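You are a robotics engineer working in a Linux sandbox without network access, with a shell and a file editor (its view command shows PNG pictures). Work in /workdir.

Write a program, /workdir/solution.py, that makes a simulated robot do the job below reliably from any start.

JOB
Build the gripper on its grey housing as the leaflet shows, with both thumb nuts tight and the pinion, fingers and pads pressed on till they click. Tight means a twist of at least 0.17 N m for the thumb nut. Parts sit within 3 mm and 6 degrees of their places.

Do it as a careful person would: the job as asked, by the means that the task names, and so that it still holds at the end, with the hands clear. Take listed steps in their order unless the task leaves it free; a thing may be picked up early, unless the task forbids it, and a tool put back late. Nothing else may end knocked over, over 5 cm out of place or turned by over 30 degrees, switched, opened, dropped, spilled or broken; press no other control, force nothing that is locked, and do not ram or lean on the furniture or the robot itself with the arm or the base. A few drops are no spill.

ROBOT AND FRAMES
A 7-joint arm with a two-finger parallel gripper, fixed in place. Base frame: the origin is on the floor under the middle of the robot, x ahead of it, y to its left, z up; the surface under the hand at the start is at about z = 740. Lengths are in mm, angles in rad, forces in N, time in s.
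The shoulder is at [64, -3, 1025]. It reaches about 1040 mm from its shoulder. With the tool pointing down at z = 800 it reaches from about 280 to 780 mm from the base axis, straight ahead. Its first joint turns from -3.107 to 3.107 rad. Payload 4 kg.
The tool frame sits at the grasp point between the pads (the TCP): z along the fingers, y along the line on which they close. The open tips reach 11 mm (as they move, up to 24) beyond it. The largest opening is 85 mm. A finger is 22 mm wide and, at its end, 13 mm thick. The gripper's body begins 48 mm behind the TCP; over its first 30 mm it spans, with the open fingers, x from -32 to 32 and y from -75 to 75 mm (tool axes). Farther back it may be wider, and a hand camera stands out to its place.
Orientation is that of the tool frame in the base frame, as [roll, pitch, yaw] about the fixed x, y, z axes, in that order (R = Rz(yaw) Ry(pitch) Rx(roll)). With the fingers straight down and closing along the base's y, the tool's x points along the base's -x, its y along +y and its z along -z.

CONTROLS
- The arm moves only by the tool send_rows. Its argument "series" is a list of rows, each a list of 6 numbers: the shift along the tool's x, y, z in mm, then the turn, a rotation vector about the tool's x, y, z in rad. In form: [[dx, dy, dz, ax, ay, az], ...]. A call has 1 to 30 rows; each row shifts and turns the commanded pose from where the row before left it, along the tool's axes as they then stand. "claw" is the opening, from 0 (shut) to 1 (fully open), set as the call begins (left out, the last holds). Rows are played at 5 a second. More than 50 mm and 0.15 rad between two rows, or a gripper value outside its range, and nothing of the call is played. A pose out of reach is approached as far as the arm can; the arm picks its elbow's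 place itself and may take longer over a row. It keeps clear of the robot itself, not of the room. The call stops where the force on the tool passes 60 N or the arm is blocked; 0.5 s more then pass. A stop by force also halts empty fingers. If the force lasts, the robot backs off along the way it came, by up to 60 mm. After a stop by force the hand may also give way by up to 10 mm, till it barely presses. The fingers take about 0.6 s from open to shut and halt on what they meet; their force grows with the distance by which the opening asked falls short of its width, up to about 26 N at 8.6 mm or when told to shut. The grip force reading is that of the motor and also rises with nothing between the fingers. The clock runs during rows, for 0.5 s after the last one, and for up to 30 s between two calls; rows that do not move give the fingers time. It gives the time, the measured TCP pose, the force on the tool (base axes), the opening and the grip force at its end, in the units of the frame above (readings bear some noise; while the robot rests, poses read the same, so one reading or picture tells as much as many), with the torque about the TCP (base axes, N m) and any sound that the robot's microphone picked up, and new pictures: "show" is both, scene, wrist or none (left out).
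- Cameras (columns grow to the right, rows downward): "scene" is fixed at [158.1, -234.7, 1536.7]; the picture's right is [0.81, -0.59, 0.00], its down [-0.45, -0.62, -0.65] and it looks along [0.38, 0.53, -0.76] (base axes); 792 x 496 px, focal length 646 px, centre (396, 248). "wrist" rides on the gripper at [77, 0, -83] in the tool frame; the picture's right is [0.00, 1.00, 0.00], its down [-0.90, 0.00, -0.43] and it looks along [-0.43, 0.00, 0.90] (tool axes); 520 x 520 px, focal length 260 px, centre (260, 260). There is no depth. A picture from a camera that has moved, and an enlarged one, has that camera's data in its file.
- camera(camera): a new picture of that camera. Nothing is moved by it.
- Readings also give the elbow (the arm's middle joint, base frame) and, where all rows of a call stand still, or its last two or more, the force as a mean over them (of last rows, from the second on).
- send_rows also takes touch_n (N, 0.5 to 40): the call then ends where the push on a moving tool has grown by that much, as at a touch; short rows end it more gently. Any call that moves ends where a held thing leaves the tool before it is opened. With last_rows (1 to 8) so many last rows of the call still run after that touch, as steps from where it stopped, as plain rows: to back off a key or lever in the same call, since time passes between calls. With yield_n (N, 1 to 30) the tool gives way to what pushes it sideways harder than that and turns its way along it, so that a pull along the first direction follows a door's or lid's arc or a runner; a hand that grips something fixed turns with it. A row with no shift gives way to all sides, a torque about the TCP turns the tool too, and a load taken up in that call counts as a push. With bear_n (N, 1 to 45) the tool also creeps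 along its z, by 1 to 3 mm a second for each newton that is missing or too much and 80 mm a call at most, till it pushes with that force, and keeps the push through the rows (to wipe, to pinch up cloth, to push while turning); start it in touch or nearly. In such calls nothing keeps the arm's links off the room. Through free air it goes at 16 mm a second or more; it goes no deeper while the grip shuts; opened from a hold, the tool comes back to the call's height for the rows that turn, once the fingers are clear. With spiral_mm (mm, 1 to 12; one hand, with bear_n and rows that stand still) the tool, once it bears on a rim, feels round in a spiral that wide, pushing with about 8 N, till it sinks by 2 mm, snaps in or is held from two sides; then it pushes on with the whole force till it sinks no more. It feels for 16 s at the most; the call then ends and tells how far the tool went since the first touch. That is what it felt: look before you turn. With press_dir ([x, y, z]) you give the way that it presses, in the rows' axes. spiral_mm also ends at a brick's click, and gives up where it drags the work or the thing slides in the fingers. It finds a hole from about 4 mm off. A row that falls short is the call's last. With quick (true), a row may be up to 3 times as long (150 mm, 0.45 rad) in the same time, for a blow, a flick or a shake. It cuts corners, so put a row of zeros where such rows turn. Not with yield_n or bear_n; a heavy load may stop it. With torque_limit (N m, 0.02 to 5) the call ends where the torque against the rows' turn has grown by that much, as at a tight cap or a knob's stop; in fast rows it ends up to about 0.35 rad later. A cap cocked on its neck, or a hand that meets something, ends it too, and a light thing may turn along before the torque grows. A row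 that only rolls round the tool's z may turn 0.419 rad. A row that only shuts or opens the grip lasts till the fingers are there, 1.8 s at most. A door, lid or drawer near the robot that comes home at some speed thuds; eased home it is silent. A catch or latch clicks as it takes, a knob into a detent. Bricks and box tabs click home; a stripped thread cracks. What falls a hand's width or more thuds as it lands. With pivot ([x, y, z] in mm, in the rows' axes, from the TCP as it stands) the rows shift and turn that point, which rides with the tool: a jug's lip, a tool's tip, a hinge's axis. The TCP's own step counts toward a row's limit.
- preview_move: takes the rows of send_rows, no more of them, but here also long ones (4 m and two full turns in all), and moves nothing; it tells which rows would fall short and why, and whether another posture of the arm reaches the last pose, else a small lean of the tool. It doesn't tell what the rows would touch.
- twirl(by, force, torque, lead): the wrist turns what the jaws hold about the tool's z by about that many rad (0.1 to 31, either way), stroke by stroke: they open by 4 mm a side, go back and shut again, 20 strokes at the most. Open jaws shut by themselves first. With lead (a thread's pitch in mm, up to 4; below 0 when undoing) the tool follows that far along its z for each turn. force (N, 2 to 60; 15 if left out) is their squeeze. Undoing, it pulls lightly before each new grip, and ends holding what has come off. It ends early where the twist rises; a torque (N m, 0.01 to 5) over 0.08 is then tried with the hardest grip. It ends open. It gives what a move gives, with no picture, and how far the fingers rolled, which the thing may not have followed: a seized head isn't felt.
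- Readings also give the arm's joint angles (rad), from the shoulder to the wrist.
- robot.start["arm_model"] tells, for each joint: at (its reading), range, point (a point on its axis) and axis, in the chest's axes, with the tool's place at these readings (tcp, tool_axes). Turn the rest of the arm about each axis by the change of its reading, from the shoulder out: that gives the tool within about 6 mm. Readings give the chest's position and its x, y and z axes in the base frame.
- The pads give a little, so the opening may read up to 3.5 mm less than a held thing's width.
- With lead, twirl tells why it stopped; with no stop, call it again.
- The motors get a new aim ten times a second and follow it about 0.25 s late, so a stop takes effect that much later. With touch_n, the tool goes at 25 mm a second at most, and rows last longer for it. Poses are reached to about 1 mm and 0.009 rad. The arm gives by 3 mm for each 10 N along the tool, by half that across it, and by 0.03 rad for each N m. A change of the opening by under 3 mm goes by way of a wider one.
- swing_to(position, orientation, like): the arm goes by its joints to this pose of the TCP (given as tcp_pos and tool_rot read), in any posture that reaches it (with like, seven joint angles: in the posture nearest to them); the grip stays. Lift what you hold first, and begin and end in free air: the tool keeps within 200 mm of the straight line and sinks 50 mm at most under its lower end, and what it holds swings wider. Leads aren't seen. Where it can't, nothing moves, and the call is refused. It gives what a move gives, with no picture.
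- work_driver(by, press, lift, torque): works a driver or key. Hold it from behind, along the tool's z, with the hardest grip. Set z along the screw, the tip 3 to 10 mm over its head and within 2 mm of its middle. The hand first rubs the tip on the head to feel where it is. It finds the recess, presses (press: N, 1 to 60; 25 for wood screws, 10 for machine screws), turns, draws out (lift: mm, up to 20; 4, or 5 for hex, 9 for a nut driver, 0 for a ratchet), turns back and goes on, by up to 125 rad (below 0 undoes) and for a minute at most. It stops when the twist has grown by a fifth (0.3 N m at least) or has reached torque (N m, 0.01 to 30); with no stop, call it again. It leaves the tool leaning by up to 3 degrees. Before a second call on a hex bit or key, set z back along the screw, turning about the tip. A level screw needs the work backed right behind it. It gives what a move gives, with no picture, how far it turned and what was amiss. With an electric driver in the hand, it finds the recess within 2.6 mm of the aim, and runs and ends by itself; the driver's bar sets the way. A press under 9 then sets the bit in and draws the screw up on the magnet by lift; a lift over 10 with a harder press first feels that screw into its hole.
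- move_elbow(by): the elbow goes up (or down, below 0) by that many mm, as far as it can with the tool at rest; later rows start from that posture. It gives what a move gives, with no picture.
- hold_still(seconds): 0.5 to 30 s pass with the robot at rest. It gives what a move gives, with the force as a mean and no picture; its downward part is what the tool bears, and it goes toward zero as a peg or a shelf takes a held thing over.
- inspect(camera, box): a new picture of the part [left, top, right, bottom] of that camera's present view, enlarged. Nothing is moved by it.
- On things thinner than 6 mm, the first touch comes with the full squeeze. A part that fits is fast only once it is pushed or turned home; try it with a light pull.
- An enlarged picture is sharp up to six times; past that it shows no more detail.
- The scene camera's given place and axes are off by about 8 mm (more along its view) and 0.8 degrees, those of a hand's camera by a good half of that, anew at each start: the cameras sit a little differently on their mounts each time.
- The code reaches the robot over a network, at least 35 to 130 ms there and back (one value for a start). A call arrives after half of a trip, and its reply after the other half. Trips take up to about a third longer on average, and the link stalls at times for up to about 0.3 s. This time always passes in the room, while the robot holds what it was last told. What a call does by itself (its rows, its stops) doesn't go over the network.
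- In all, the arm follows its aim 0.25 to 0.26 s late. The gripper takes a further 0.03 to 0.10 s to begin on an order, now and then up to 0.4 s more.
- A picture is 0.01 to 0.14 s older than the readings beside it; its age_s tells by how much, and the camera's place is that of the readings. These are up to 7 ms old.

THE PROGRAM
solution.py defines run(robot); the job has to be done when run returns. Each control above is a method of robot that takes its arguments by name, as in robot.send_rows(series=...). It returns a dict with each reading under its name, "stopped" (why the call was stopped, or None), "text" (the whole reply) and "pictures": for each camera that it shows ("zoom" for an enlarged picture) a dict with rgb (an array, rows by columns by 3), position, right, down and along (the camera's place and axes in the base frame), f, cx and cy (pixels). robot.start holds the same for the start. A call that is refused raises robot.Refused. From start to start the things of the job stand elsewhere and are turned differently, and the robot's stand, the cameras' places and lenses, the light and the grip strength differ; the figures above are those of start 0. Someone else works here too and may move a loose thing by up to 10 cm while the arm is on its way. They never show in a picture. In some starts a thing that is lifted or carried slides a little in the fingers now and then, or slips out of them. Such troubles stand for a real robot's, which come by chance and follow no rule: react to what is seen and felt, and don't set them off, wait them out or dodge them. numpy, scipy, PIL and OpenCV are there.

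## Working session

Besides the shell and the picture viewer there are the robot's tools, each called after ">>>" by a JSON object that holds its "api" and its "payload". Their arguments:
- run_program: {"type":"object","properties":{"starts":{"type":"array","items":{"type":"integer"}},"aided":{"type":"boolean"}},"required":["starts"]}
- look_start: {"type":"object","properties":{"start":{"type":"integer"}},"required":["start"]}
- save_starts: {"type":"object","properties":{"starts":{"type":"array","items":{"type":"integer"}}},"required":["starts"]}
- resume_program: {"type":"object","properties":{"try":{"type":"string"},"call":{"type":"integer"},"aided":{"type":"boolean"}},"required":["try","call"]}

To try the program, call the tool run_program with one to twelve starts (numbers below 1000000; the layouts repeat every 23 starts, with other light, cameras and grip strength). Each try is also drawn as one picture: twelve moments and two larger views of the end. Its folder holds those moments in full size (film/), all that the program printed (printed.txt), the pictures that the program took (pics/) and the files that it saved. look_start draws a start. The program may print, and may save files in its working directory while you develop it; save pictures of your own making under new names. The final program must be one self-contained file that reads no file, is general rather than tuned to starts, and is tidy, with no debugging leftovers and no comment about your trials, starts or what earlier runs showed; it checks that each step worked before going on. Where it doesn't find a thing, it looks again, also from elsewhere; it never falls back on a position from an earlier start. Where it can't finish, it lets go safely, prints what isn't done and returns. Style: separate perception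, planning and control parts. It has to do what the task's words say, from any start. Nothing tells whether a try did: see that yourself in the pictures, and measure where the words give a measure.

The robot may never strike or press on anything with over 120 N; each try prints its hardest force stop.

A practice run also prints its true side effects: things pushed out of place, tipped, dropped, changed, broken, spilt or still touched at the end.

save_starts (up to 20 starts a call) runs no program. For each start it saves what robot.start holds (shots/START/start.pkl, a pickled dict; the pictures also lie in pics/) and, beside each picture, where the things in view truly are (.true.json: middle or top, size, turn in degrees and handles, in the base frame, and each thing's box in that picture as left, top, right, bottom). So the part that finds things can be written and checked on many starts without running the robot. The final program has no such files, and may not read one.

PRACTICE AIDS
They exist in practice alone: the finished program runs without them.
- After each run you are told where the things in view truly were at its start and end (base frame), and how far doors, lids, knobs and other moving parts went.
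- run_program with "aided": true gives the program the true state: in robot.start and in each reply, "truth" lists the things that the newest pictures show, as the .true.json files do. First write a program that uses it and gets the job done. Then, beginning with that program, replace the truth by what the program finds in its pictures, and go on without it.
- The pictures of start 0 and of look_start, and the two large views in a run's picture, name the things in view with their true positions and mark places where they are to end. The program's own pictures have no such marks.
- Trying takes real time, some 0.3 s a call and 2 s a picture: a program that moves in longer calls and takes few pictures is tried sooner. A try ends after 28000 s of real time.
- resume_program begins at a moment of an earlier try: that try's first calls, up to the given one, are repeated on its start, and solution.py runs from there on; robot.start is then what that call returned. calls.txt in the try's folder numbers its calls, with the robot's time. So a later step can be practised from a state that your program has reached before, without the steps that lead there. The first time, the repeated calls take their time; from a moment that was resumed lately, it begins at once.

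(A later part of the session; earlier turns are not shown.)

```bash
cd /workdir; ls; ls src dev runs; wc -l src/*; cat src/10_geometry.py
```

```text
__pycache__
dev
pics
runs
shots
solution.py
src
start0
dev:
H.pkl
a1.py
a2.py
base0.py
col.py
dbg.py
dims.py
dimstate.pkl
e1.py
e2.py
e3.py
e4.py
e5.py
e6.py
e7.py
e8.py
e9.py
fitdims.py
last.sh
lib.py
mk.sh
mont.py
ortho.py
s17.py
survey0.pkl
t1.py
th.py
tri.py

runs:
003_start0
004_start0
005_start0
006_start0
007_start0
008_start0
009_start0
010_start17
011_start17
012_start17
013_start17
014_start17
015_start17
016_start17
017_start17

src:
10_geometry.py
15_kit.py
20_view.py
30_find.py
40_arm.py
  249 src/10_geometry.py
  186 src/15_kit.py
  226 src/20_view.py
  143 src/30_find.py
  109 src/40_arm.py
  913 total
"""Builds the rack-and-pinion gripper on its housing, in the order of the leaflet.

Geometry and the kit's models come first, then perception, planning and control.
"""

import functools
import itertools
import re
from collections import namedtuple

import cv2
import numpy as np
from scipy.ndimage import distance_transform_edt
from scipy.optimize import least_squares
from scipy.spatial import ConvexHull
from scipy.spatial.transform import Rotation

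# ----------------------------------------------------------------------------
# Geometry: poses are 4x4 matrices, lengths in mm, angles in rad
# ----------------------------------------------------------------------------

X, Y, Z = np.eye(3)
LEVEL = X + Y
DOWN = np.diag([-1.0, 1.0, -1.0])


def pose(p=(0, 0, 0), R=None):
    T = np.eye(4)
    T[:3, 3] = p
    if R is not None:
        T[:3, :3] = R
    return T


def turn(vector):
    return Rotation.from_rotvec(vector).as_matrix()


def turn_vector(R):
    return Rotation.from_matrix(R[:3, :3]).as_rotvec()


def flat_pose(x, y, z, yaw=0.0):
    return pose((x, y, z), turn(Z * yaw))


def twist(v):
    """The pose of a shift v[:3] and a rotation vector v[3:]."""
    return pose(v[:3], turn(v[3:6]))


def inverse(T):
    return pose(-T[:3, :3].T @ T[:3, 3], T[:3, :3].T)


def apply(T, points):
    return np.asarray(points, float) @ T[:3, :3].T + T[:3, 3]


def shifted(T, d):
    return pose(T[:3, 3] + d, T[:3, :3])


def turned(T, vector, point):
    """The pose T after a rotation about a point."""
    R = turn(vector)
    return pose(point - R @ point, R) @ T


def yaw_of(T):
    return np.arctan2(T[1, 0], T[0, 0])


def tilt_of(T):
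    return np.arccos(np.clip(T[2, 2], -1, 1))


def wrap(angle, period=2 * np.pi):
    return (angle + period / 2) % period - period / 2


def unit(v):
    return v / np.maximum(np.linalg.norm(v, axis=-1, keepdims=True), 1e-12)


def angle_between(a, b):
    return np.arccos(np.clip(unit(a) @ unit(b), -1, 1))


class Solid:
    """A convex prism: an anticlockwise outline drawn out from z0 to z1, with eased edges."""

    def __init__(self, outline, z0, z1, bevel=0.0, frame=None):
        self.outline, self.z = np.array(outline, float), (z0, z1)
        self.bevel = bevel
        self.frame = np.eye(4) if frame is None else frame
        side = unit(np.roll(self.outline, -1, 0) - self.outline)
        self.sides = np.c_[side[:, 1], -side[:, 0], np.zeros(len(side))]
        normals = np.vstack([self.sides, Z, -Z])
        offsets = np.r_[(self.sides[:, :2] * self.outline).sum(1), z1, -z0]
        self.normals = normals @ self.frame[:3, :3].T
        self.offsets = offsets + self.normals @ self.frame[:3, 3]
        self.corners = apply(self.frame, [(*c, z) for z in self.z for c in self.outline])
        self.volume = cv2.contourArea(self.outline.astype(np.float32)) * (z1 - z0)

    def surface(self, spacing):
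        """Points all over the surface."""
        def spread(a, b):
            return np.linspace(a, b, int(np.linalg.norm(b - a) / spacing) + 2)

        ends = zip(self.outline, np.roll(self.outline, -1, 0))
        rim = np.vstack([spread(a, b)[:-1] for a, b in ends])
        grid = np.array(list(itertools.product(*map(spread, rim.min(0), rim.max(0)))))
        cap = grid[((grid[:, None] - self.outline) * self.sides[:, :2]).sum(2).max(1) < -0.1]
        return apply(self.frame, [(*p, z) for z in spread(*self.z) for p in rim]
                     + [(*p, z) for z in self.z for p in cap])

    def edges(self, eye, step):
        """Points on the edges, with the edge's direction and the normals of its two faces."""
        out = []
        for i, a in enumerate(self.outline):
            b, n = self.outline[(i + 1) % len(self.outline)], self.sides[i]
            out += [line((*a, self.z[1]), (*b, self.z[1]), step, n, Z),
                    line((*a, self.z[0]), (*b, self.z[0]), step, n, -Z),
                    line((*a, self.z[0]), (*a, self.z[1]), step, n, self.sides[i - 1])]
        return np.vstack(out)

    def hit(self, eye, rays):
        """Where the rays enter the solid (inf if they miss it), and the normal there."""
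        slope = rays @ self.normals.T
        room = self.offsets - self.normals @ eye
        t = room / np.where(np.abs(slope) < 1e-9, 1e-9, slope)
        entry = np.where(slope <= -1e-9, t, -np.inf)
        near, far = entry.max(1), np.where(slope > -1e-9, t, np.inf).min(1)
        return np.where((near < far) & (near > 0), near, np.inf), self.normals[entry.argmax(1)]


class Cylinder(Solid):
    def __init__(self, x, y, radius, z0, z1, bevel=0.0, frame=None):
        a = np.linspace(0, 2 * np.pi, 24, endpoint=False)
        outline = np.c_[x + radius * np.cos(a), y + radius * np.sin(a)]
        super().__init__(outline, z0, z1, bevel, frame)
        self.centre, self.radius = np.array([x, y, 0.0]), radius

    def edges(self, eye, step):
        out = [ring(*self.centre[:2], self.z[1], self.radius, step, Z),
               ring(*self.centre[:2], self.z[0], self.radius, step, -Z)]
        d = (apply(inverse(self.frame), eye) - self.centre)[:2]
        if np.hypot(*d) > 1.5 * self.radius:
            for sign in (1, -1):
                a = np.arctan2(d[1], d[0]) + sign * np.arccos(self.radius / np.hypot(*d))
                n = np.array([np.cos(a), np.sin(a), 0])
                foot = self.centre + self.radius * n
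                out.append(line(foot + Z * self.z[0], foot + Z * self.z[1], step, n, n))
        return np.vstack(out)


def box(x0, x1, y0, y1, z0, z1, bevel=0.0):
    (x0, x1), (y0, y1) = sorted((x0, x1)), sorted((y0, y1))
    return Solid([(x0, y0), (x1, y0), (x1, y1), (x0, y1)], z0, z1, bevel)


def line(a, b, step, n1=Z, n2=Z):
    a, b = np.array(a, float), np.array(b, float)
    count = max(1, int(np.linalg.norm(b - a) / step))
    points = a + (np.arange(count)[:, None] + 0.5) / count * (b - a)
    return np.hstack([points, np.tile(np.r_[unit(b - a), n1, n2], (count, 1))])


def ring(x, y, z, radius, step, face=Z):
    a = np.linspace(0, 2 * np.pi, max(12, int(6.3 * radius / step)), endpoint=False)
    n = np.c_[np.cos(a), np.sin(a), 0 * a]
    return np.hstack([n * radius + (x, y, z), np.cross(Z, n), n, np.tile(face, (len(a), 1))])


def cast(solids, eye, rays):
    """Distance to the first solid along each ray, its normal there and its index."""
    depth, normal = np.full(len(rays), np.inf), np.zeros((len(rays), 3))
    which = np.full(len(rays), -1)
    for i, solid in enumerate(solids):
        t, n = solid.hit(eye, rays)
        nearer = t < depth - 1e-3
        depth[nearer], normal[nearer], which[nearer] = t[nearer], n[nearer], i
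    return depth, normal, which


class Shape:
    """A part's model: solids, and marks (rims of holes, borders of labels) on their faces."""

    def __init__(self, solids, marks=(), step=1.5, hidden=()):
        self.solids, self.step = list(solids), step
        self.marks, self.hidden = list(marks), list(hidden)
        self.bulk = self.solids + self.hidden
        self.corners = np.vstack([s.corners for s in self.bulk])
        self.low, self.high = self.corners.min(0), self.corners.max(0)
        self.middle = (self.low + self.high) / 2
        self.radius = np.linalg.norm(self.corners - self.middle, axis=1).max()
        self.mass_centre = np.average([s.corners.mean(0) for s in self.bulk], axis=0,
                                      weights=[s.volume for s in self.bulk])

    def gap(self, T, points, limit):
        """The least distance, up to `limit`, from the points to the shape at pose T."""
        local = apply(inverse(T), points)
        local = local[(np.abs(local - self.middle) < self.high - self.middle + limit).all(1)]
        if not len(local):
            return limit
        return min(limit, *((local @ s.normals.T - s.offsets).max(1).min() for s in self.bulk))

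    def set_down(self, R):
        """The pose, turned by R, in which the shape touches z = 0, its middle over the origin."""
        return pose(-(R @ self.middle) * LEVEL - Z * (self.corners @ R[2]).min(), R)

    def stable_sides(self):
        """The directions that can point down while the shape lies still."""
        planes = np.unique(ConvexHull(self.corners).equations.round(6), axis=0)
        heights = -(planes[:, :3] @ self.mass_centre + planes[:, 3])
        feet = self.mass_centre + heights[:, None] * planes[:, :3]
        return planes[(feet @ planes[:, :3].T + planes[:, 3]).max(1) < 1e-3, :3]

    def edges(self, eye):
        """All edge points, sharp and as the eye sees the eased edge, with their directions."""
        parts = []
        for s in self.solids:
            e = s.edges(eye, self.step).reshape(-1, 4, 3) @ s.frame[:3, :3].T
            e[:, 0] += s.frame[:3, 3]
            eased = (e[:, 3] @ s.frame[:3, 2] > -0.5) | (s.z[0] <= 0)
            parts.append(np.c_[e.reshape(-1, 12), s.bevel * eased, np.zeros(len(e))])
        parts += [np.c_[m, np.zeros(len(m)), np.ones(len(m))] for m in self.marks]
        e = np.vstack(parts)
        sharp, along, n1, n2, bevel = e[:, :3], e[:, 3:6], e[:, 6:9], e[:, 9:12], e[:, 12:13]
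        ray = unit(sharp - eye)
        across = unit(np.cross(along, ray))
        across *= np.where(((n1 + n2) * across).sum(1) < 0, -1, 1)[:, None]
        facing = np.sort([-(n1 * ray).sum(1), -(n2 * ray).sum(1)], axis=0)
        crease = facing[0] > 0.25
        grazed = (facing[0] < -0.5) & (np.abs(facing[1]) < 0.15) & (e[:, 13] == 0)
        inner = sharp - bevel * (n1 + n2) / (1 + (n1 * n2).sum(1, keepdims=True))
        eased = inner + bevel * np.where(crease[:, None], unit(n1 + n2), across)
        return sharp[~grazed], eased[~grazed], along[~grazed], across[~grazed], e[~grazed, 13] > 0

    def visible(self, eye, sharp, across, is_mark):
        """Which edge points show as a step in the picture, and which of them as the outline."""
        dist = np.linalg.norm(sharp - eye, axis=1)
        d1, n1, w1 = cast(self.bulk, eye, unit(sharp + 0.25 * across - eye))
        d2, n2, w2 = cast(self.bulk, eye, unit(sharp - 0.25 * across - eye))
        d1, d2 = np.minimum(d1, 1e6), np.minimum(d2, 1e6)
        here = np.abs(np.minimum(d1, d2) - dist) < 1.5
        differs = ((n1 * n2).sum(1) < 0.8) | (np.abs(d1 - d2) > 2.0)
        return here & (differs | is_mark), np.maximum(d1, d2) >= 1e6
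```

```bash
cd /workdir; cat src/15_kit.py
```

```text
# ----------------------------------------------------------------------------
# The kit. The housing's frame lies on the bench under the servo's shaft, with x towards the
# blue mark and both marks on the -y face. Each part's frame lies in its underside.
# ----------------------------------------------------------------------------

BENCH_Z = 740.0
CHANNEL_Z, DECK_Z, STUD_X, POST_X = 63.8, 74.3, 80.0, 38.0
TOOTH_ANGLE, PITCH_RADIUS, THREAD_PITCH = np.pi / 7, 14.0, 1.0


def frame_marks(centre, u, v, step):
    corners = [np.array(centre) + a * u + b * v for a, b in ((1, 1), (1, -1), (-1, -1), (-1, 1))]
    return [line(corners[i - 1], corners[i], step) for i in range(4)]


def housing_shape():
    solids = [box(-94.1, 94.1, -35, 35, 16.4, 25.2, 0.8),
              box(10.6, 31.2, -10.5, 10.5, 25.2, 39.7), box(-33, -30.9, -10.5, 10.5, 25.2, 39.7)]
    marks = []
    for k in (1, -1):
        solids += [box(k * 66.1, k * 94.1, -35, 35, 25.2, DECK_Z, 0.8),
                   box(k * 31.2, k * 66.1, -35, 35, 25.2, CHANNEL_Z, 0.8),
                   box(-31.2, 31.2, k * 10.5, k * 15.1, 25.2, 39.7),
                   Cylinder(k * STUD_X, 0, 2.95, DECK_Z, 89.1, 0.9)]
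        for j in (1, -1):
            solids += [box(k * 31.2, k * 66.1, j * 29.05, j * 35, CHANNEL_Z, 72.2, 0.5),
                       box(k * 31.2, k * 66.1, j * 12.2, j * 15.9, CHANNEL_Z, 66.1, 0.3)]
        marks += frame_marks((k * 50.15, -35.1, 45.6), 8.1 * X, 8.1 * Z, 2.0)
    return Shape(solids, marks, 2.0, hidden=[Cylinder(0, 0, 56, 0, 5.2)])


def servo_shape():
    return Shape([box(-19.88, 19.88, -9.88, 9.88, 0, 35.9, 0.8),
                  Cylinder(10, 0, 6.95, 35.9, 40.9, 0.3),
                  Cylinder(10, 0, 2.95, 40.9, 48.9, 1.3)], step=1.0)


def pinion_shape():
    tooth = [(11.3, -1.35), (14, -1.35), (16, -0.45), (16, 0.45), (14, 1.35), (11.3, 1.35)]
    solids = [Cylinder(0, 0, 8.05, 7.1, 18.1, 0.4), Cylinder(0, 0, 11.6, 0, 7.1)]
    solids += [Solid(tooth, 0, 7.1, 0, flat_pose(0, 0, 0, i * TOOTH_ANGLE)) for i in range(14)]
    return Shape(solids, [ring(0, 0, z, 3.3, 1.0) for z in (0, 18.1)], 1.0)


def rack_shape():
    solids = [box(-6, 6, -7.5, 7.5, 0, 34, 0.8), box(-12.1, 88, -28.4, -16.4, 0, 9.8, 0.4),
              box(-6, 6, -16.4, -7.5, 3, 9.8, 0.3)]
    for x in 19.1 + 2 * np.pi * np.arange(11):
        tooth = [(x - 2.15, -16.4), (x + 2.15, -16.4), (x + 0.5, -11.8), (x - 0.5, -11.8)]
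        solids.append(Solid(tooth, 2, 9.8))
    return Shape(solids, step=1.2)


def cover_shape():
    solids = [box(-94, 94, k * 9.55, k * 29, 0, 7.9, 0.15) for k in (1, -1)]
    solids += [box(k * 56.2, k * 94, -9.55, 9.55, 0, 7.9, 0.15) for k in (1, -1)]
    return Shape(solids, [ring(k * STUD_X, 0, 7.9, 3.8, 1.5) for k in (1, -1)], 2.0)


def nut_shape():
    return Shape([Cylinder(0, 0, 12.35, 0, 14, 0.5)],
                 [ring(0, 0, z, 3.25, 1.0) for z in (0, 14)], 1.0)


def finger_shape(half_width):
    sideways = pose(R=np.array([Y, Z, X]).T)
    return Shape([box(-11, 11, -12.5, 12.5, 0, 18.6, 0.8),
                  box(-3, 3, -half_width, half_width, 18.6, 86, 0.8),
                  Cylinder(0, 45.8, 17, -2.95, 2.95, 0.2, sideways)], step=1.2)


def pad_shape(half_width):
    socket = frame_marks((0, 0, 0), 3.4 * X, (half_width + 0.4) * Y, 1.0)
    return Shape([box(-8.15, 8.15, -half_width - 4.55, half_width + 4.55, 0, 23.9, 0.8)],
                 socket, 1.0)


# Where jaws can hold a part: the point between them, the line on which they close, the width
# there, how far the fingertips go beyond the point, and a cost that ranks the grips.
Grip = namedtuple("Grip", "centre axis width depth cost")


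def round_grips(z, width, depth, cost, count):
    return [Grip(z * Z, turn(Z * np.pi * i / count) @ X, width, depth, cost) for i in range(count)]


class Part:
    """A part, its place in the assembly, and what is known of it at present.

    seat: its pose in the housing's frame. entry: how far above the seat it meets its mate.
    turns: how many turns about z look alike. base: the part whose true place decides the seat.
    """

    def __init__(self, name, colour, shape, grips, seat, entry, turns=1, base=None,
                 fastening=None, reversible=False):
        self.name, self.colour, self.shape, self.grips = name, colour, shape, grips
        self.seat, self.entry, self.turns, self.base = seat, entry, turns, base
        self.fastening, self.period = fastening, 2 * np.pi / turns
        self.points = np.vstack([s.surface(6.0) for s in shape.solids])
        self.rests = self._resting_poses(reversible)
        self.T, self.fitted, self.last_place = None, False, None

    def _resting_poses(self, reversible):
        """The distinct ways in which it can lie on the bench, the upright one first."""
        downs = [-Z]
        for down in sorted(self.shape.stable_sides(), key=lambda d: d[2]):
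            alike = [turn(Z * self.period * i) @ down for i in range(self.turns)]
            alike += [-d for d in alike] * reversible
            if (np.array(alike) @ np.array(downs).T).max() < 0.98:
                downs.append(down)
        turns = [Rotation.align_vectors([-Z], [down])[0].as_matrix() for down in downs]
        return [self.shape.set_down(R) for R in turns]

    @property
    def place(self):
        return apply(self.T, self.shape.middle)


def kit():
    """The parts in the order of the leaflet."""
    servo = Part("servo", "black", servo_shape(),
                 [Grip(22 * Z, Y, 19.8, 4, 0), Grip(18 * Z, X, 39.8, 6, 1)],
                 pose((-10, 0, 26)), 14)
    pinion = Part("pinion", "white", pinion_shape(),
                  round_grips(12.6, 16.1, 4, 0, 14) + round_grips(4.5, 32, 5, 3, 7),
                  pose((0, 0, 66.9)), 8, 14, servo, "click")
    racks, nuts, fingers, pads = [], [], [], []
    for k, colour, half_width, pad_name, pad_colour in ((1, "blue", 11, "sensor", "yellow"),
                                                        (-1, "red", 9, "rubber", "black")):
        post = flat_pose(k * POST_X, 0, CHANNEL_Z, np.pi * (k > 0))
        racks.append(Part(f"{colour} rack", colour, rack_shape(),
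                          [Grip(22 * Z, X, 12, 8, 0), Grip(22 * Z, Y, 15, 8, 0.6)],
                          post, 9, 1, pinion))
        nuts.append(Part(f"thumb nut at the {colour} end", "yellow", nut_shape(),
                         round_grips(7, 24.6, 4.5, 0, 12), pose((k * STUD_X, 0, 82.2)), 7, 24,
                         fastening="screw", reversible=True))
        fingers.append(Part(f"{colour} finger", colour, finger_shape(half_width),
                            [Grip(70 * Z, X, 6, 10, 0), Grip(75 * Z, Y, 2 * half_width, 10, 1.5),
                             Grip(10 * Z, X, 22, 5, 2), Grip(10 * Z, Y, 25, 5, 2)],
                            post @ pose(20.2 * Z), 14, 2, racks[-1], "click"))
        pads.append(Part(f"{pad_name} pad", pad_colour, pad_shape(half_width),
                         [Grip(12 * Z, X, 16.3, 7, 0), Grip(12 * Z, Y, 2 * half_width + 9, 7, 0.6)],
                         post @ pose(88.2 * Z), 18, 2, fingers[-1], "click"))
    across = [Grip(np.array([x, y, 4]), Y, width, 2.5, cost + abs(x) / 12)
              for x in (0, -15, 15, -30, 30, -42, 42)
              for y, width, cost in ((0, 58, 0), (-19.3, 19.5, 3), (19.3, 19.5, 3))]
    cover = Part("cover", "white", cover_shape(), across, pose(DECK_Z * Z), 24, 2, reversible=True)
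    return [servo, pinion, *racks, cover, *nuts, *fingers, *pads]


# ----------------------------------------------------------------------------
# The hand, in the tool frame
# ----------------------------------------------------------------------------

FULL_OPENING = 85.0


def tip_reach(opening):
    """How far the fingertips stand beyond the TCP: they swing on links 57.5 mm long."""
    return np.sqrt(57.5 ** 2 - (opening / 2 - 5.6) ** 2) - 33.0


@functools.lru_cache(None)
def hand_model(opening):
    """The shape of the hand at a whole number of mm of opening, and points all over it."""
    h, tip = opening / 2, tip_reach(opening)
    fingers, links = [], []
    for k in (1, -1):
        along_x = pose(R=np.array([k * Y, Z, k * X]).T)
        pad = [(h, tip), (h, tip - 38), (h + 14, tip - 38), (h + 13, tip)]
        knuckle = [(h + 0.5, tip - 36), (h + 0.5, tip - 50), (h + 31, tip - 58),
                   (h + 31, tip - 46), (h + 14, tip - 35)]
        inner = [(h + 1, tip - 42), (5, -78), (19, -86), (h + 14, tip - 50)]
        outer = [(63, -35), (55, -96), (68, -96), (75, -35)]
        palm = [(0, -48), (0, -105), (38, -105), (47, -80), (20, -48)]
        fingers.append(Solid(pad, -11, 11, frame=along_x))
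        links += [Solid(outline, -half, half, frame=along_x)
                  for outline, half in ((knuckle, 14), (inner, 20), (outer, 14), (palm, 22))]
    body = [box(-32, 32, -30, 30, -105, -68), Cylinder(0, 0, 41, -250, -100),
            box(64, 100, -14, 14, -120, -82), box(-56, -30, -17, 17, -122, -84),
            box(30, 80, -48, 48, -170, -140)]
    points = [s.surface(spacing) for solids, spacing in ((fingers, 5), (links, 10), (body, 22))
              for s in solids]
    return Shape(fingers + links + body), np.vstack(points)
```

```bash
cd /workdir; cat src/20_view.py; cat src/30_find.py
```

```text
# ----------------------------------------------------------------------------
# Perception: pictures, and the fit of a model's edges to them
# ----------------------------------------------------------------------------

def stated_camera(picture):
    axes = np.array([picture["right"], picture["down"], picture["along"]], float).T
    return pose(picture["position"], Rotation.from_matrix(axes).as_matrix())


def in_sight(eye, points, screens):
    """Which of the points none of the (shape, pose) pairs hides from the eye."""
    rays, distance = unit(points - eye), np.linalg.norm(points - eye, axis=1)
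    seen = np.ones(len(points), bool)
    for shape, T in screens:
        passing = np.linalg.norm(np.cross(apply(T, shape.middle) - eye, rays), axis=1)
        if (passing < shape.radius).any():
            seen &= cast(shape.bulk, apply(inverse(T), eye), rays @ T[:3, :3])[0] > distance - 1
    return seen


class View:
    """A picture, its camera's pose, and the (shape, pose) pairs that may hide things in it."""

    def __init__(self, picture, camera, screens=()):
        self.rgb = np.asarray(picture["rgb"])
        self.camera, self.screens = camera, list(screens)
        self.f = float(picture["f"])
        self.centre = np.array([picture["cx"], picture["cy"]], float) - 0.5
        self.size = np.array(self.rgb.shape[1::-1])
        self.tone = cv2.GaussianBlur(np.sqrt(self.rgb.astype(np.float32) + 8) * 16, (0, 0), 0.9)

    @property
    def eye(self):
        return self.camera[:3, 3]

    def project(self, points, camera=None):
        q = apply(inverse(self.camera if camera is None else camera), points)
        return q[..., :2] / np.maximum(q[..., 2:], 1.0) * self.f + self.centre

    def rays(self, pixels):
        q = (np.asarray(pixels, float) - self.centre) / self.f
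        return unit(np.concatenate([q, np.ones_like(q[..., :1])], -1) @ self.camera[:3, :3].T)

    def on_level(self, pixels, z):
        rays = self.rays(pixels)
        return self.eye + rays * ((z - self.eye[2]) / np.minimum(rays[..., 2:], -1e-3))

    def inside(self, pixels, margin=0):
        return ((pixels >= margin) & (pixels <= self.size - 1 - margin)).all(-1)

    def sample(self, image, pixels):
        p = pixels.astype(np.float32)
        return cv2.remap(image, p[..., 0], p[..., 1], cv2.INTER_LINEAR,
                         borderMode=cv2.BORDER_REPLICATE)


class EdgeScan:
    """The picture's contrast across each visible edge of a model at a supposed pose."""

    def __init__(self, view, shape, T, reach, screens=()):
        self.view = view
        eye = apply(inverse(T), view.eye)
        sharp, eased, along, across, is_mark = shape.edges(eye)
        keep, outline = shape.visible(eye, sharp, across, is_mark)
        world = apply(T, eased)
        keep &= in_sight(view.eye, world, view.screens + list(screens))
        pixels = view.project(world)
        tangent = view.project(apply(T, eased + 0.1 * along)) - pixels
        self.scale = view.f / np.linalg.norm(apply(T, shape.middle) - view.eye)
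        keep &= view.inside(pixels, 3) & (np.linalg.norm(tangent, axis=1) > 0.03 * self.scale)
        self.index, self.points, self.pixels = np.flatnonzero(keep), eased[keep], pixels[keep]
        self.outline = outline[keep]
        tangent = unit(tangent[keep])
        self.normal = np.c_[tangent[:, 1], -tangent[:, 0]]
        self.half = int(np.ceil(reach * self.scale)) + 2
        self.strength = np.zeros((len(self.points), 2 * self.half + 1), np.float32)
        if len(self.points):
            self._measure(tangent)

    def _measure(self, tangent):
        steps = np.arange(-self.half - 1, self.half + 2)[None, :, None]
        grid = self.pixels[:, None] + steps * self.normal[:, None]
        spread = np.clip(0.4 * self.scale, 1.0, 3.0)
        rows = [self.view.sample(self.view.tone, grid + k * spread * tangent[:, None])
                for k in (-1, 0, 1)]
        profile = sum(rows) / 3
        across = np.linalg.norm(profile[:, 2:] - profile[:, :-2], axis=2) / 2
        lengthwise = np.linalg.norm(rows[2] - rows[0], axis=2)[:, 1:-1] / (2 * spread)
        self.strength = np.maximum(across - lengthwise, 0)

    def offsets(self, T, camera=None):
        """How far each edge point moves across its edge (pixels) with the model at T."""
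        moved = self.view.project(apply(T, self.points), camera) - self.pixels
        return (moved * self.normal).sum(1)

    def score(self, moves, slope, blur):
        """The mean edge evidence after each of the moves, which shift the edges by `slope`."""
        every = 1 + len(self.points) // 500
        evidence = (self.strength / (self.strength + 4))[::every]
        evidence = cv2.GaussianBlur(evidence, (0, 1), max(0.5, blur * self.scale))
        offsets = moves.astype(np.float32) @ slope[::every].T.astype(np.float32)
        columns = np.clip(offsets + (self.half + 0.5), 0, 2 * self.half).astype(np.int32)
        return evidence[np.arange(len(evidence)), columns].mean(-1)

    def match(self, expected, width):
        """For each point, the offset of the best edge near the expected one, and its weight."""
        s = self.strength
        left, mid, right = s[:, :-2], s[:, 1:-1], s[:, 2:]
        place = np.arange(1, s.shape[1] - 1) - self.half \
            + 0.5 * (left - right) / np.minimum(left - 2 * mid + right, -1e-6)
        sigma = max(1.0, width * self.scale)
        worth = mid * ((mid >= left) & (mid > right) & (mid > 1.2))
        worth = worth * np.exp(-0.5 * np.minimum(((place - expected[:, None]) / sigma) ** 2, 99))
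        rows, best = np.arange(len(s)), worth.argmax(1)
        found = worth[rows, best] > 0.2
        weight = np.where(found, mid[rows, best] / (mid[rows, best] + 4), 0)
        return np.where(found, place[rows, best], expected), weight


class Fit:
    """A fitted pose, and the shares of the model's edges and outline that the pictures show."""

    def __init__(self, T, scans):
        self.T = T
        hits, outline = [], []
        for scan in scans:
            offset, weight = scan.match(scan.offsets(T), 0.3)
            close = np.abs(offset - scan.offsets(T)) < max(0.35 * scan.scale, 0.9)
            hits.append(close & (weight > 0.3))
            outline.append(scan.outline)
        hits, outline = np.concatenate(hits), np.concatenate(outline)
        self.count, self.hits = len(hits), hits.sum()
        self.share = hits.mean() if self.count else 0.0
        self.outline_share = hits[outline].mean() if outline.any() else 0.0


def robust_step(jacobian, misfit, weight, width, deviation, sigma):
    """One Gauss-Newton step on edge misfits (mm), drawn towards a prior."""
    weight = weight / (1 + (misfit / (0.5 * width)) ** 2)
    prior = (0.6 / np.maximum(sigma, 1e-6)) ** 2
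    normal = jacobian.T @ (jacobian * weight[:, None]) + np.diag(prior)
    return np.linalg.solve(normal, jacobian.T @ (weight * misfit) - prior * deviation)


def fit_pose(views, shape, T, search, sigma, axes=None, screens=(), pivot=None):
    """Fit a model's edges near pose T.

    The six freedoms are shifts along and turns about `axes`, at the point `pivot`. Each is
    first searched over +-search on a grid, then refined under a prior of spread sigma.
    """
    frame = pose(apply(T, shape.middle) if pivot is None else pivot, axes)
    arm = np.linalg.norm(apply(T, shape.corners) - frame[:3, 3], axis=1).max()
    lever = np.array([1, 1, 1, arm, arm, arm])

    def at(v):
        return frame @ twist(v) @ inverse(frame) @ T

    def scan_at(v, reach):
        scans = [EdgeScan(view, shape, at(v), reach, screens) for view in views]
        scans = [s for s in scans if len(s.points)]
        slopes = [np.array([s.offsets(at(v + d)) for d in np.diag(0.01 / lever)]).T * lever / 0.01
                  for s in scans]
        return scans, slopes

    v, span = np.zeros(6), np.array(search, float) * lever
    while span.max() > 0:
        step = max(0.6, span.max() / 8)
        scans, slopes = scan_at(v, np.linalg.norm(span) + step)
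        if not scans:
            break
        ticks = [np.arange(-np.rint(s / step), np.rint(s / step) + 1) * step for s in span]
        grid = np.array(list(itertools.product(*ticks))) / lever
        score = sum(len(s.points) * s.score(grid, j, 0.5 * step) for s, j in zip(scans, slopes))
        v = v + grid[score.argmax()]
        span = np.minimum(span, 1.5 * step) * (step > 0.6)
    for width in (0.8, 0.5, 0.35, 0.3):
        scans, slopes = scan_at(v, 3 * width)
        if not scans:
            return None
        origin = v
        for _ in range(2):
            misfit, weight = [], []
            for s, j in zip(scans, slopes):
                offset, w = s.match(j @ (v - origin), width)
                misfit.append((offset - j @ (v - origin)) / s.scale)
                weight.append(w)
            jacobian = np.vstack([j / s.scale for s, j in zip(scans, slopes)])
            v = v + robust_step(jacobian, np.concatenate(misfit), np.concatenate(weight), width,
                                v, np.array(sigma, float))
    return Fit(at(v), scans)


def calibrate(shots, mount, shape, T):
    """The hand camera's mount and a level, fixed thing's pose, from (view, tool pose) pairs."""
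    seen = []
    for view, tool in shots:
        view.camera = tool @ mount
        rough = fit_pose([view], shape, T, (12, 12, 12, 0, 0, 0), (20, 20, 20, 0.02, 0.02, 0.05))
        seen.append(inverse(view.camera) @ rough.T)

    def unpack(v):
        return mount @ twist(v[:6]), shifted(T, v[6:9]) @ flat_pose(0, 0, 0, v[9])

    def disagreement(v):
        m, t = unpack(v)
        gaps = [apply(tool @ m @ s, shape.corners[::9]) - apply(t, shape.corners[::9])
                for (_, tool), s in zip(shots, seen)]
        return np.r_[np.ravel(gaps), 0.2 * v[:3]]

    v = least_squares(disagreement, np.zeros(10), loss="soft_l1", f_scale=0.5).x
    nudge = np.array([1, 1, 1, 0.01, 0.01, 0.01, 1, 1, 1, 0.01]) * 0.01
    for width in (1.0, 0.6, 0.4, 0.3, 0.3):
        rows, scans = [], []
        m, t = unpack(v)
        for view, tool in shots:
            view.camera = tool @ m
            scan = EdgeScan(view, shape, t, 3 * width)
            offset, weight = scan.match(np.zeros(len(scan.points)), width)
            slope = [scan.offsets(t2, tool @ m2) for m2, t2 in map(unpack, v + np.diag(nudge))]
            rows.append(np.c_[np.array(slope).T / nudge / scan.scale, offset / scan.scale, weight])
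            scans.append(scan)
        rows = np.vstack(rows)
        v = v + robust_step(rows[:, :10], rows[:, 10], rows[:, 11], width, v, 2000 * nudge)
    return m, Fit(t, scans), [Fit(t, [scan]).share for scan in scans]


# ----------------------------------------------------------------------------
# Perception: finding things in wide pictures by their colour and silhouette
# ----------------------------------------------------------------------------

def ramp(value, low, high):
    return np.clip((value - low) / (high - low), 0, 1)


def paint(view, shape, T, mask, origin=(0, 0)):
    """Fill a shape's silhouette into a mask whose first pixel is `origin` of the view."""
    for solid in shape.bulk:
        corners = apply(T, solid.corners)
        if (apply(inverse(view.camera), corners)[:, 2] > 1).all():
            pixels = np.clip(view.project(corners) - origin, -3000, 3000)
            hull = cv2.convexHull(np.rint(pixels * 8).astype(np.int32))
            cv2.fillConvexPoly(mask, hull, 255, cv2.LINE_AA, 3)
    return mask


class ColourMaps:
    """How well each pixel of a wide view matches each colour, judged against the bench's own."""

    def __init__(self, view, screens=()):
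        self.view = view
        log = np.log(cv2.GaussianBlur(view.rgb.astype(np.float32), (0, 0), 0.7) + 6)
        tint = np.dstack([log[..., 0] - log[..., 1], log[..., 2] - log[..., 1], log.mean(2)])
        hidden = np.zeros(view.rgb.shape[:2], np.uint8)
        for shape, T in view.screens + list(screens):
            paint(view, shape, T, hidden)
        self.open = (cv2.dilate(hidden, np.ones((5, 5), np.uint8)) == 0).astype(np.float32)
        green = (tint[..., 0] + tint[..., 1] < -0.2) & (tint[..., :2].max(2) < 0.1) \
            & (tint[..., 1] > -0.6) & (view.rgb[..., 1] > 60)
        bench = np.median(tint[green] if green.any() else tint.reshape(-1, 3), axis=0)
        red, blue, light = np.moveaxis(tint - bench.astype(np.float32), 2, 0)
        plain = ramp(red + 0.5 * blue, 0.09, 0.17) * ramp(red, 0.55, 0.42) \
            * ramp(blue, -0.16, -0.06) * ramp(blue - red, 0.3, 0.15)
        self.maps = {
            "bench": ramp(np.hypot(red + 0.5 * np.maximum(blue, 0), 0.7 * blue), 0.17, 0.09)
            * ramp(light, -1.0, -0.7),
            "red": ramp(red, 0.38, 0.58) * ramp(blue + 0.3 * red, -0.15, 0.0),
            "blue": ramp(blue - red, 0.2, 0.38) * ramp(blue, 0.12, 0.22),
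            "yellow": ramp(blue, -0.15, -0.32) * ramp(red, 0.05, 0.15),
            "black": plain * ramp(light, -0.35, -0.6),
            "grey": plain * ramp(light, 0.1, -0.15),
            "white": plain * ramp(light, -0.8, -0.55)}

    def shows(self, points):
        """Which of the points lie in the picture and are not covered by a known thing."""
        pixels = self.view.project(points)
        return self.view.inside(pixels, 2) & (self.view.sample(self.open, pixels[None])[0] > 0.5)

    def seeds(self, colour, size, height, wanted, count):
        """The bench places under the most distinct patches of a colour and about that size."""
        view = self.view
        blur = 0.3 * size * view.f / (view.eye[2] - BENCH_Z) * abs(view.camera[2, 2])
        patch = self.maps[colour] * self.open
        peak = cv2.GaussianBlur(patch, (0, 0), blur) - cv2.GaussianBlur(patch, (0, 0), 2.5 * blur)
        window = np.ones((2 * int(blur) + 3,) * 2, np.uint8)
        rows, columns = np.nonzero((peak == cv2.dilate(peak, window)) & (peak > 0.05))
        order = np.argsort(-peak[rows, columns])
        places = view.on_level(np.c_[columns, rows][order], BENCH_Z + height)
        return [p for p in places if wanted(p)][:count]

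    def match(self, shape, colour, T, reach):
        """The best score of the shape's silhouette within `reach` mm of T, and the pose there."""
        view, middle = self.view, apply(T, shape.middle)
        distance = apply(inverse(view.camera), middle)[2]
        if distance < 1.5 * shape.radius:
            return 0.0, T
        scale = view.f / distance
        rim, slack = int(np.clip(4 * scale, 2, 6)), int(reach * scale) + 1
        pixels = view.project(apply(T, shape.corners))
        origin = np.floor(pixels.min(0)).astype(int) - rim - 2
        size = np.ceil(pixels.max(0)).astype(int) + rim + 3 - origin
        body = paint(view, shape, T, np.zeros(size[::-1], np.uint8), origin)
        body = ramp(body.astype(np.float32), 100, 255)
        halo = cv2.dilate(body, np.ones((2 * rim + 1,) * 2, np.uint8)) \
            - cv2.dilate(body, np.ones((3, 3), np.uint8))
        shift = np.c_[np.eye(2), slack - origin]
        seen, own, bench = (cv2.warpAffine(m, shift, tuple(map(int, size + 2 * slack)))
                            for m in (self.open, self.maps[colour], self.maps["bench"]))

        def mean(values, over):
            total, area = (cv2.matchTemplate(m, over, cv2.TM_CCORR) for m in (values * seen, seen))
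            return total / np.maximum(area, 0.6 * over.sum())

        score = mean(own, body) - mean(0.9 * own + 0.4 * (1 - bench), halo)
        row, column = np.unravel_index(score.argmax(), score.shape)
        place = view.on_level(view.project(middle) + (column - slack, row - slack), middle[2])
        return float(score[row, column]), shifted(T, place - middle)

    def spot(self, shape, colour, rest, period, wanted, count=8):
        """Likely (score, pose) pairs of a thing that lies on the bench in a resting pose."""
        yaws = np.linspace(0, period, int(period * min(shape.radius, 50) / 6) + 1, endpoint=False)
        size, height = np.median(shape.high - shape.low), apply(rest, shape.middle)[2]
        found = []
        for seed in self.seeds(colour, size, height, wanted, count):
            tries = [self.match(shape, colour, flat_pose(*seed[:2], BENCH_Z, yaw) @ rest,
                                shape.radius) for yaw in yaws]
            best = max(tries, key=lambda t: t[0])[1]
            step, middle = Z * period / len(yaws), apply(best, shape.middle)
            tries = [self.match(shape, colour, turned(best, k * step, middle), 5)
                     for k in (0, -0.5, -0.25, 0.25, 0.5)]
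            found.append(max(tries, key=lambda t: t[0]))
        return sorted(found, key=lambda t: -t[0])


class Terrain:
    """Where bare bench was seen. Any large patch of something else counts as a steep hill."""

    CELL, HALF, SLOPES, TOP = 5.0, 180, (8.0, 2.4), 290.0

    def __init__(self, H):
        self.H = H
        ticks = np.arange(-self.HALF, self.HALF + 1) * self.CELL
        self.local = np.stack(np.meshgrid(ticks, ticks, [0.0], indexing="ij"), -1)[:, :, 0]
        self.bare = np.zeros(self.local.shape[:2], np.uint8)
        self.heights = np.zeros(self.bare.shape)

    def add(self, maps, doubt):
        """Take in a wide view whose places may be off by `doubt` mm."""
        pixels = maps.view.project(apply(self.H, self.local))
        bare = maps.view.inside(pixels) \
            & (maps.view.sample(maps.maps["bench"] * maps.open, pixels) > 0.5)
        side = 2 * int(np.ceil(doubt / self.CELL)) + 1
        self.bare |= cv2.erode(bare.astype(np.uint8), np.ones((side, side), np.uint8))
        round_housing = (np.abs(self.local[..., :2]) < (140, 110)).all(-1)
        ground = cv2.morphologyEx(self.bare | round_housing, cv2.MORPH_CLOSE,
                                  np.ones((21, 21), np.uint8))
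        rise = distance_transform_edt(ground == 0, sampling=self.CELL * np.array(self.SLOPES))
        self.heights = np.minimum(rise, self.TOP)

    def _cells(self, points):
        index = np.rint(apply(inverse(self.H), points)[..., :2] / self.CELL).astype(int)
        return tuple(np.clip(index + self.HALF, 0, 2 * self.HALF).T)

    def height(self, points):
        return self.heights[self._cells(points)]

    def is_bare(self, points):
        return self.bare[self._cells(points)] > 0
```

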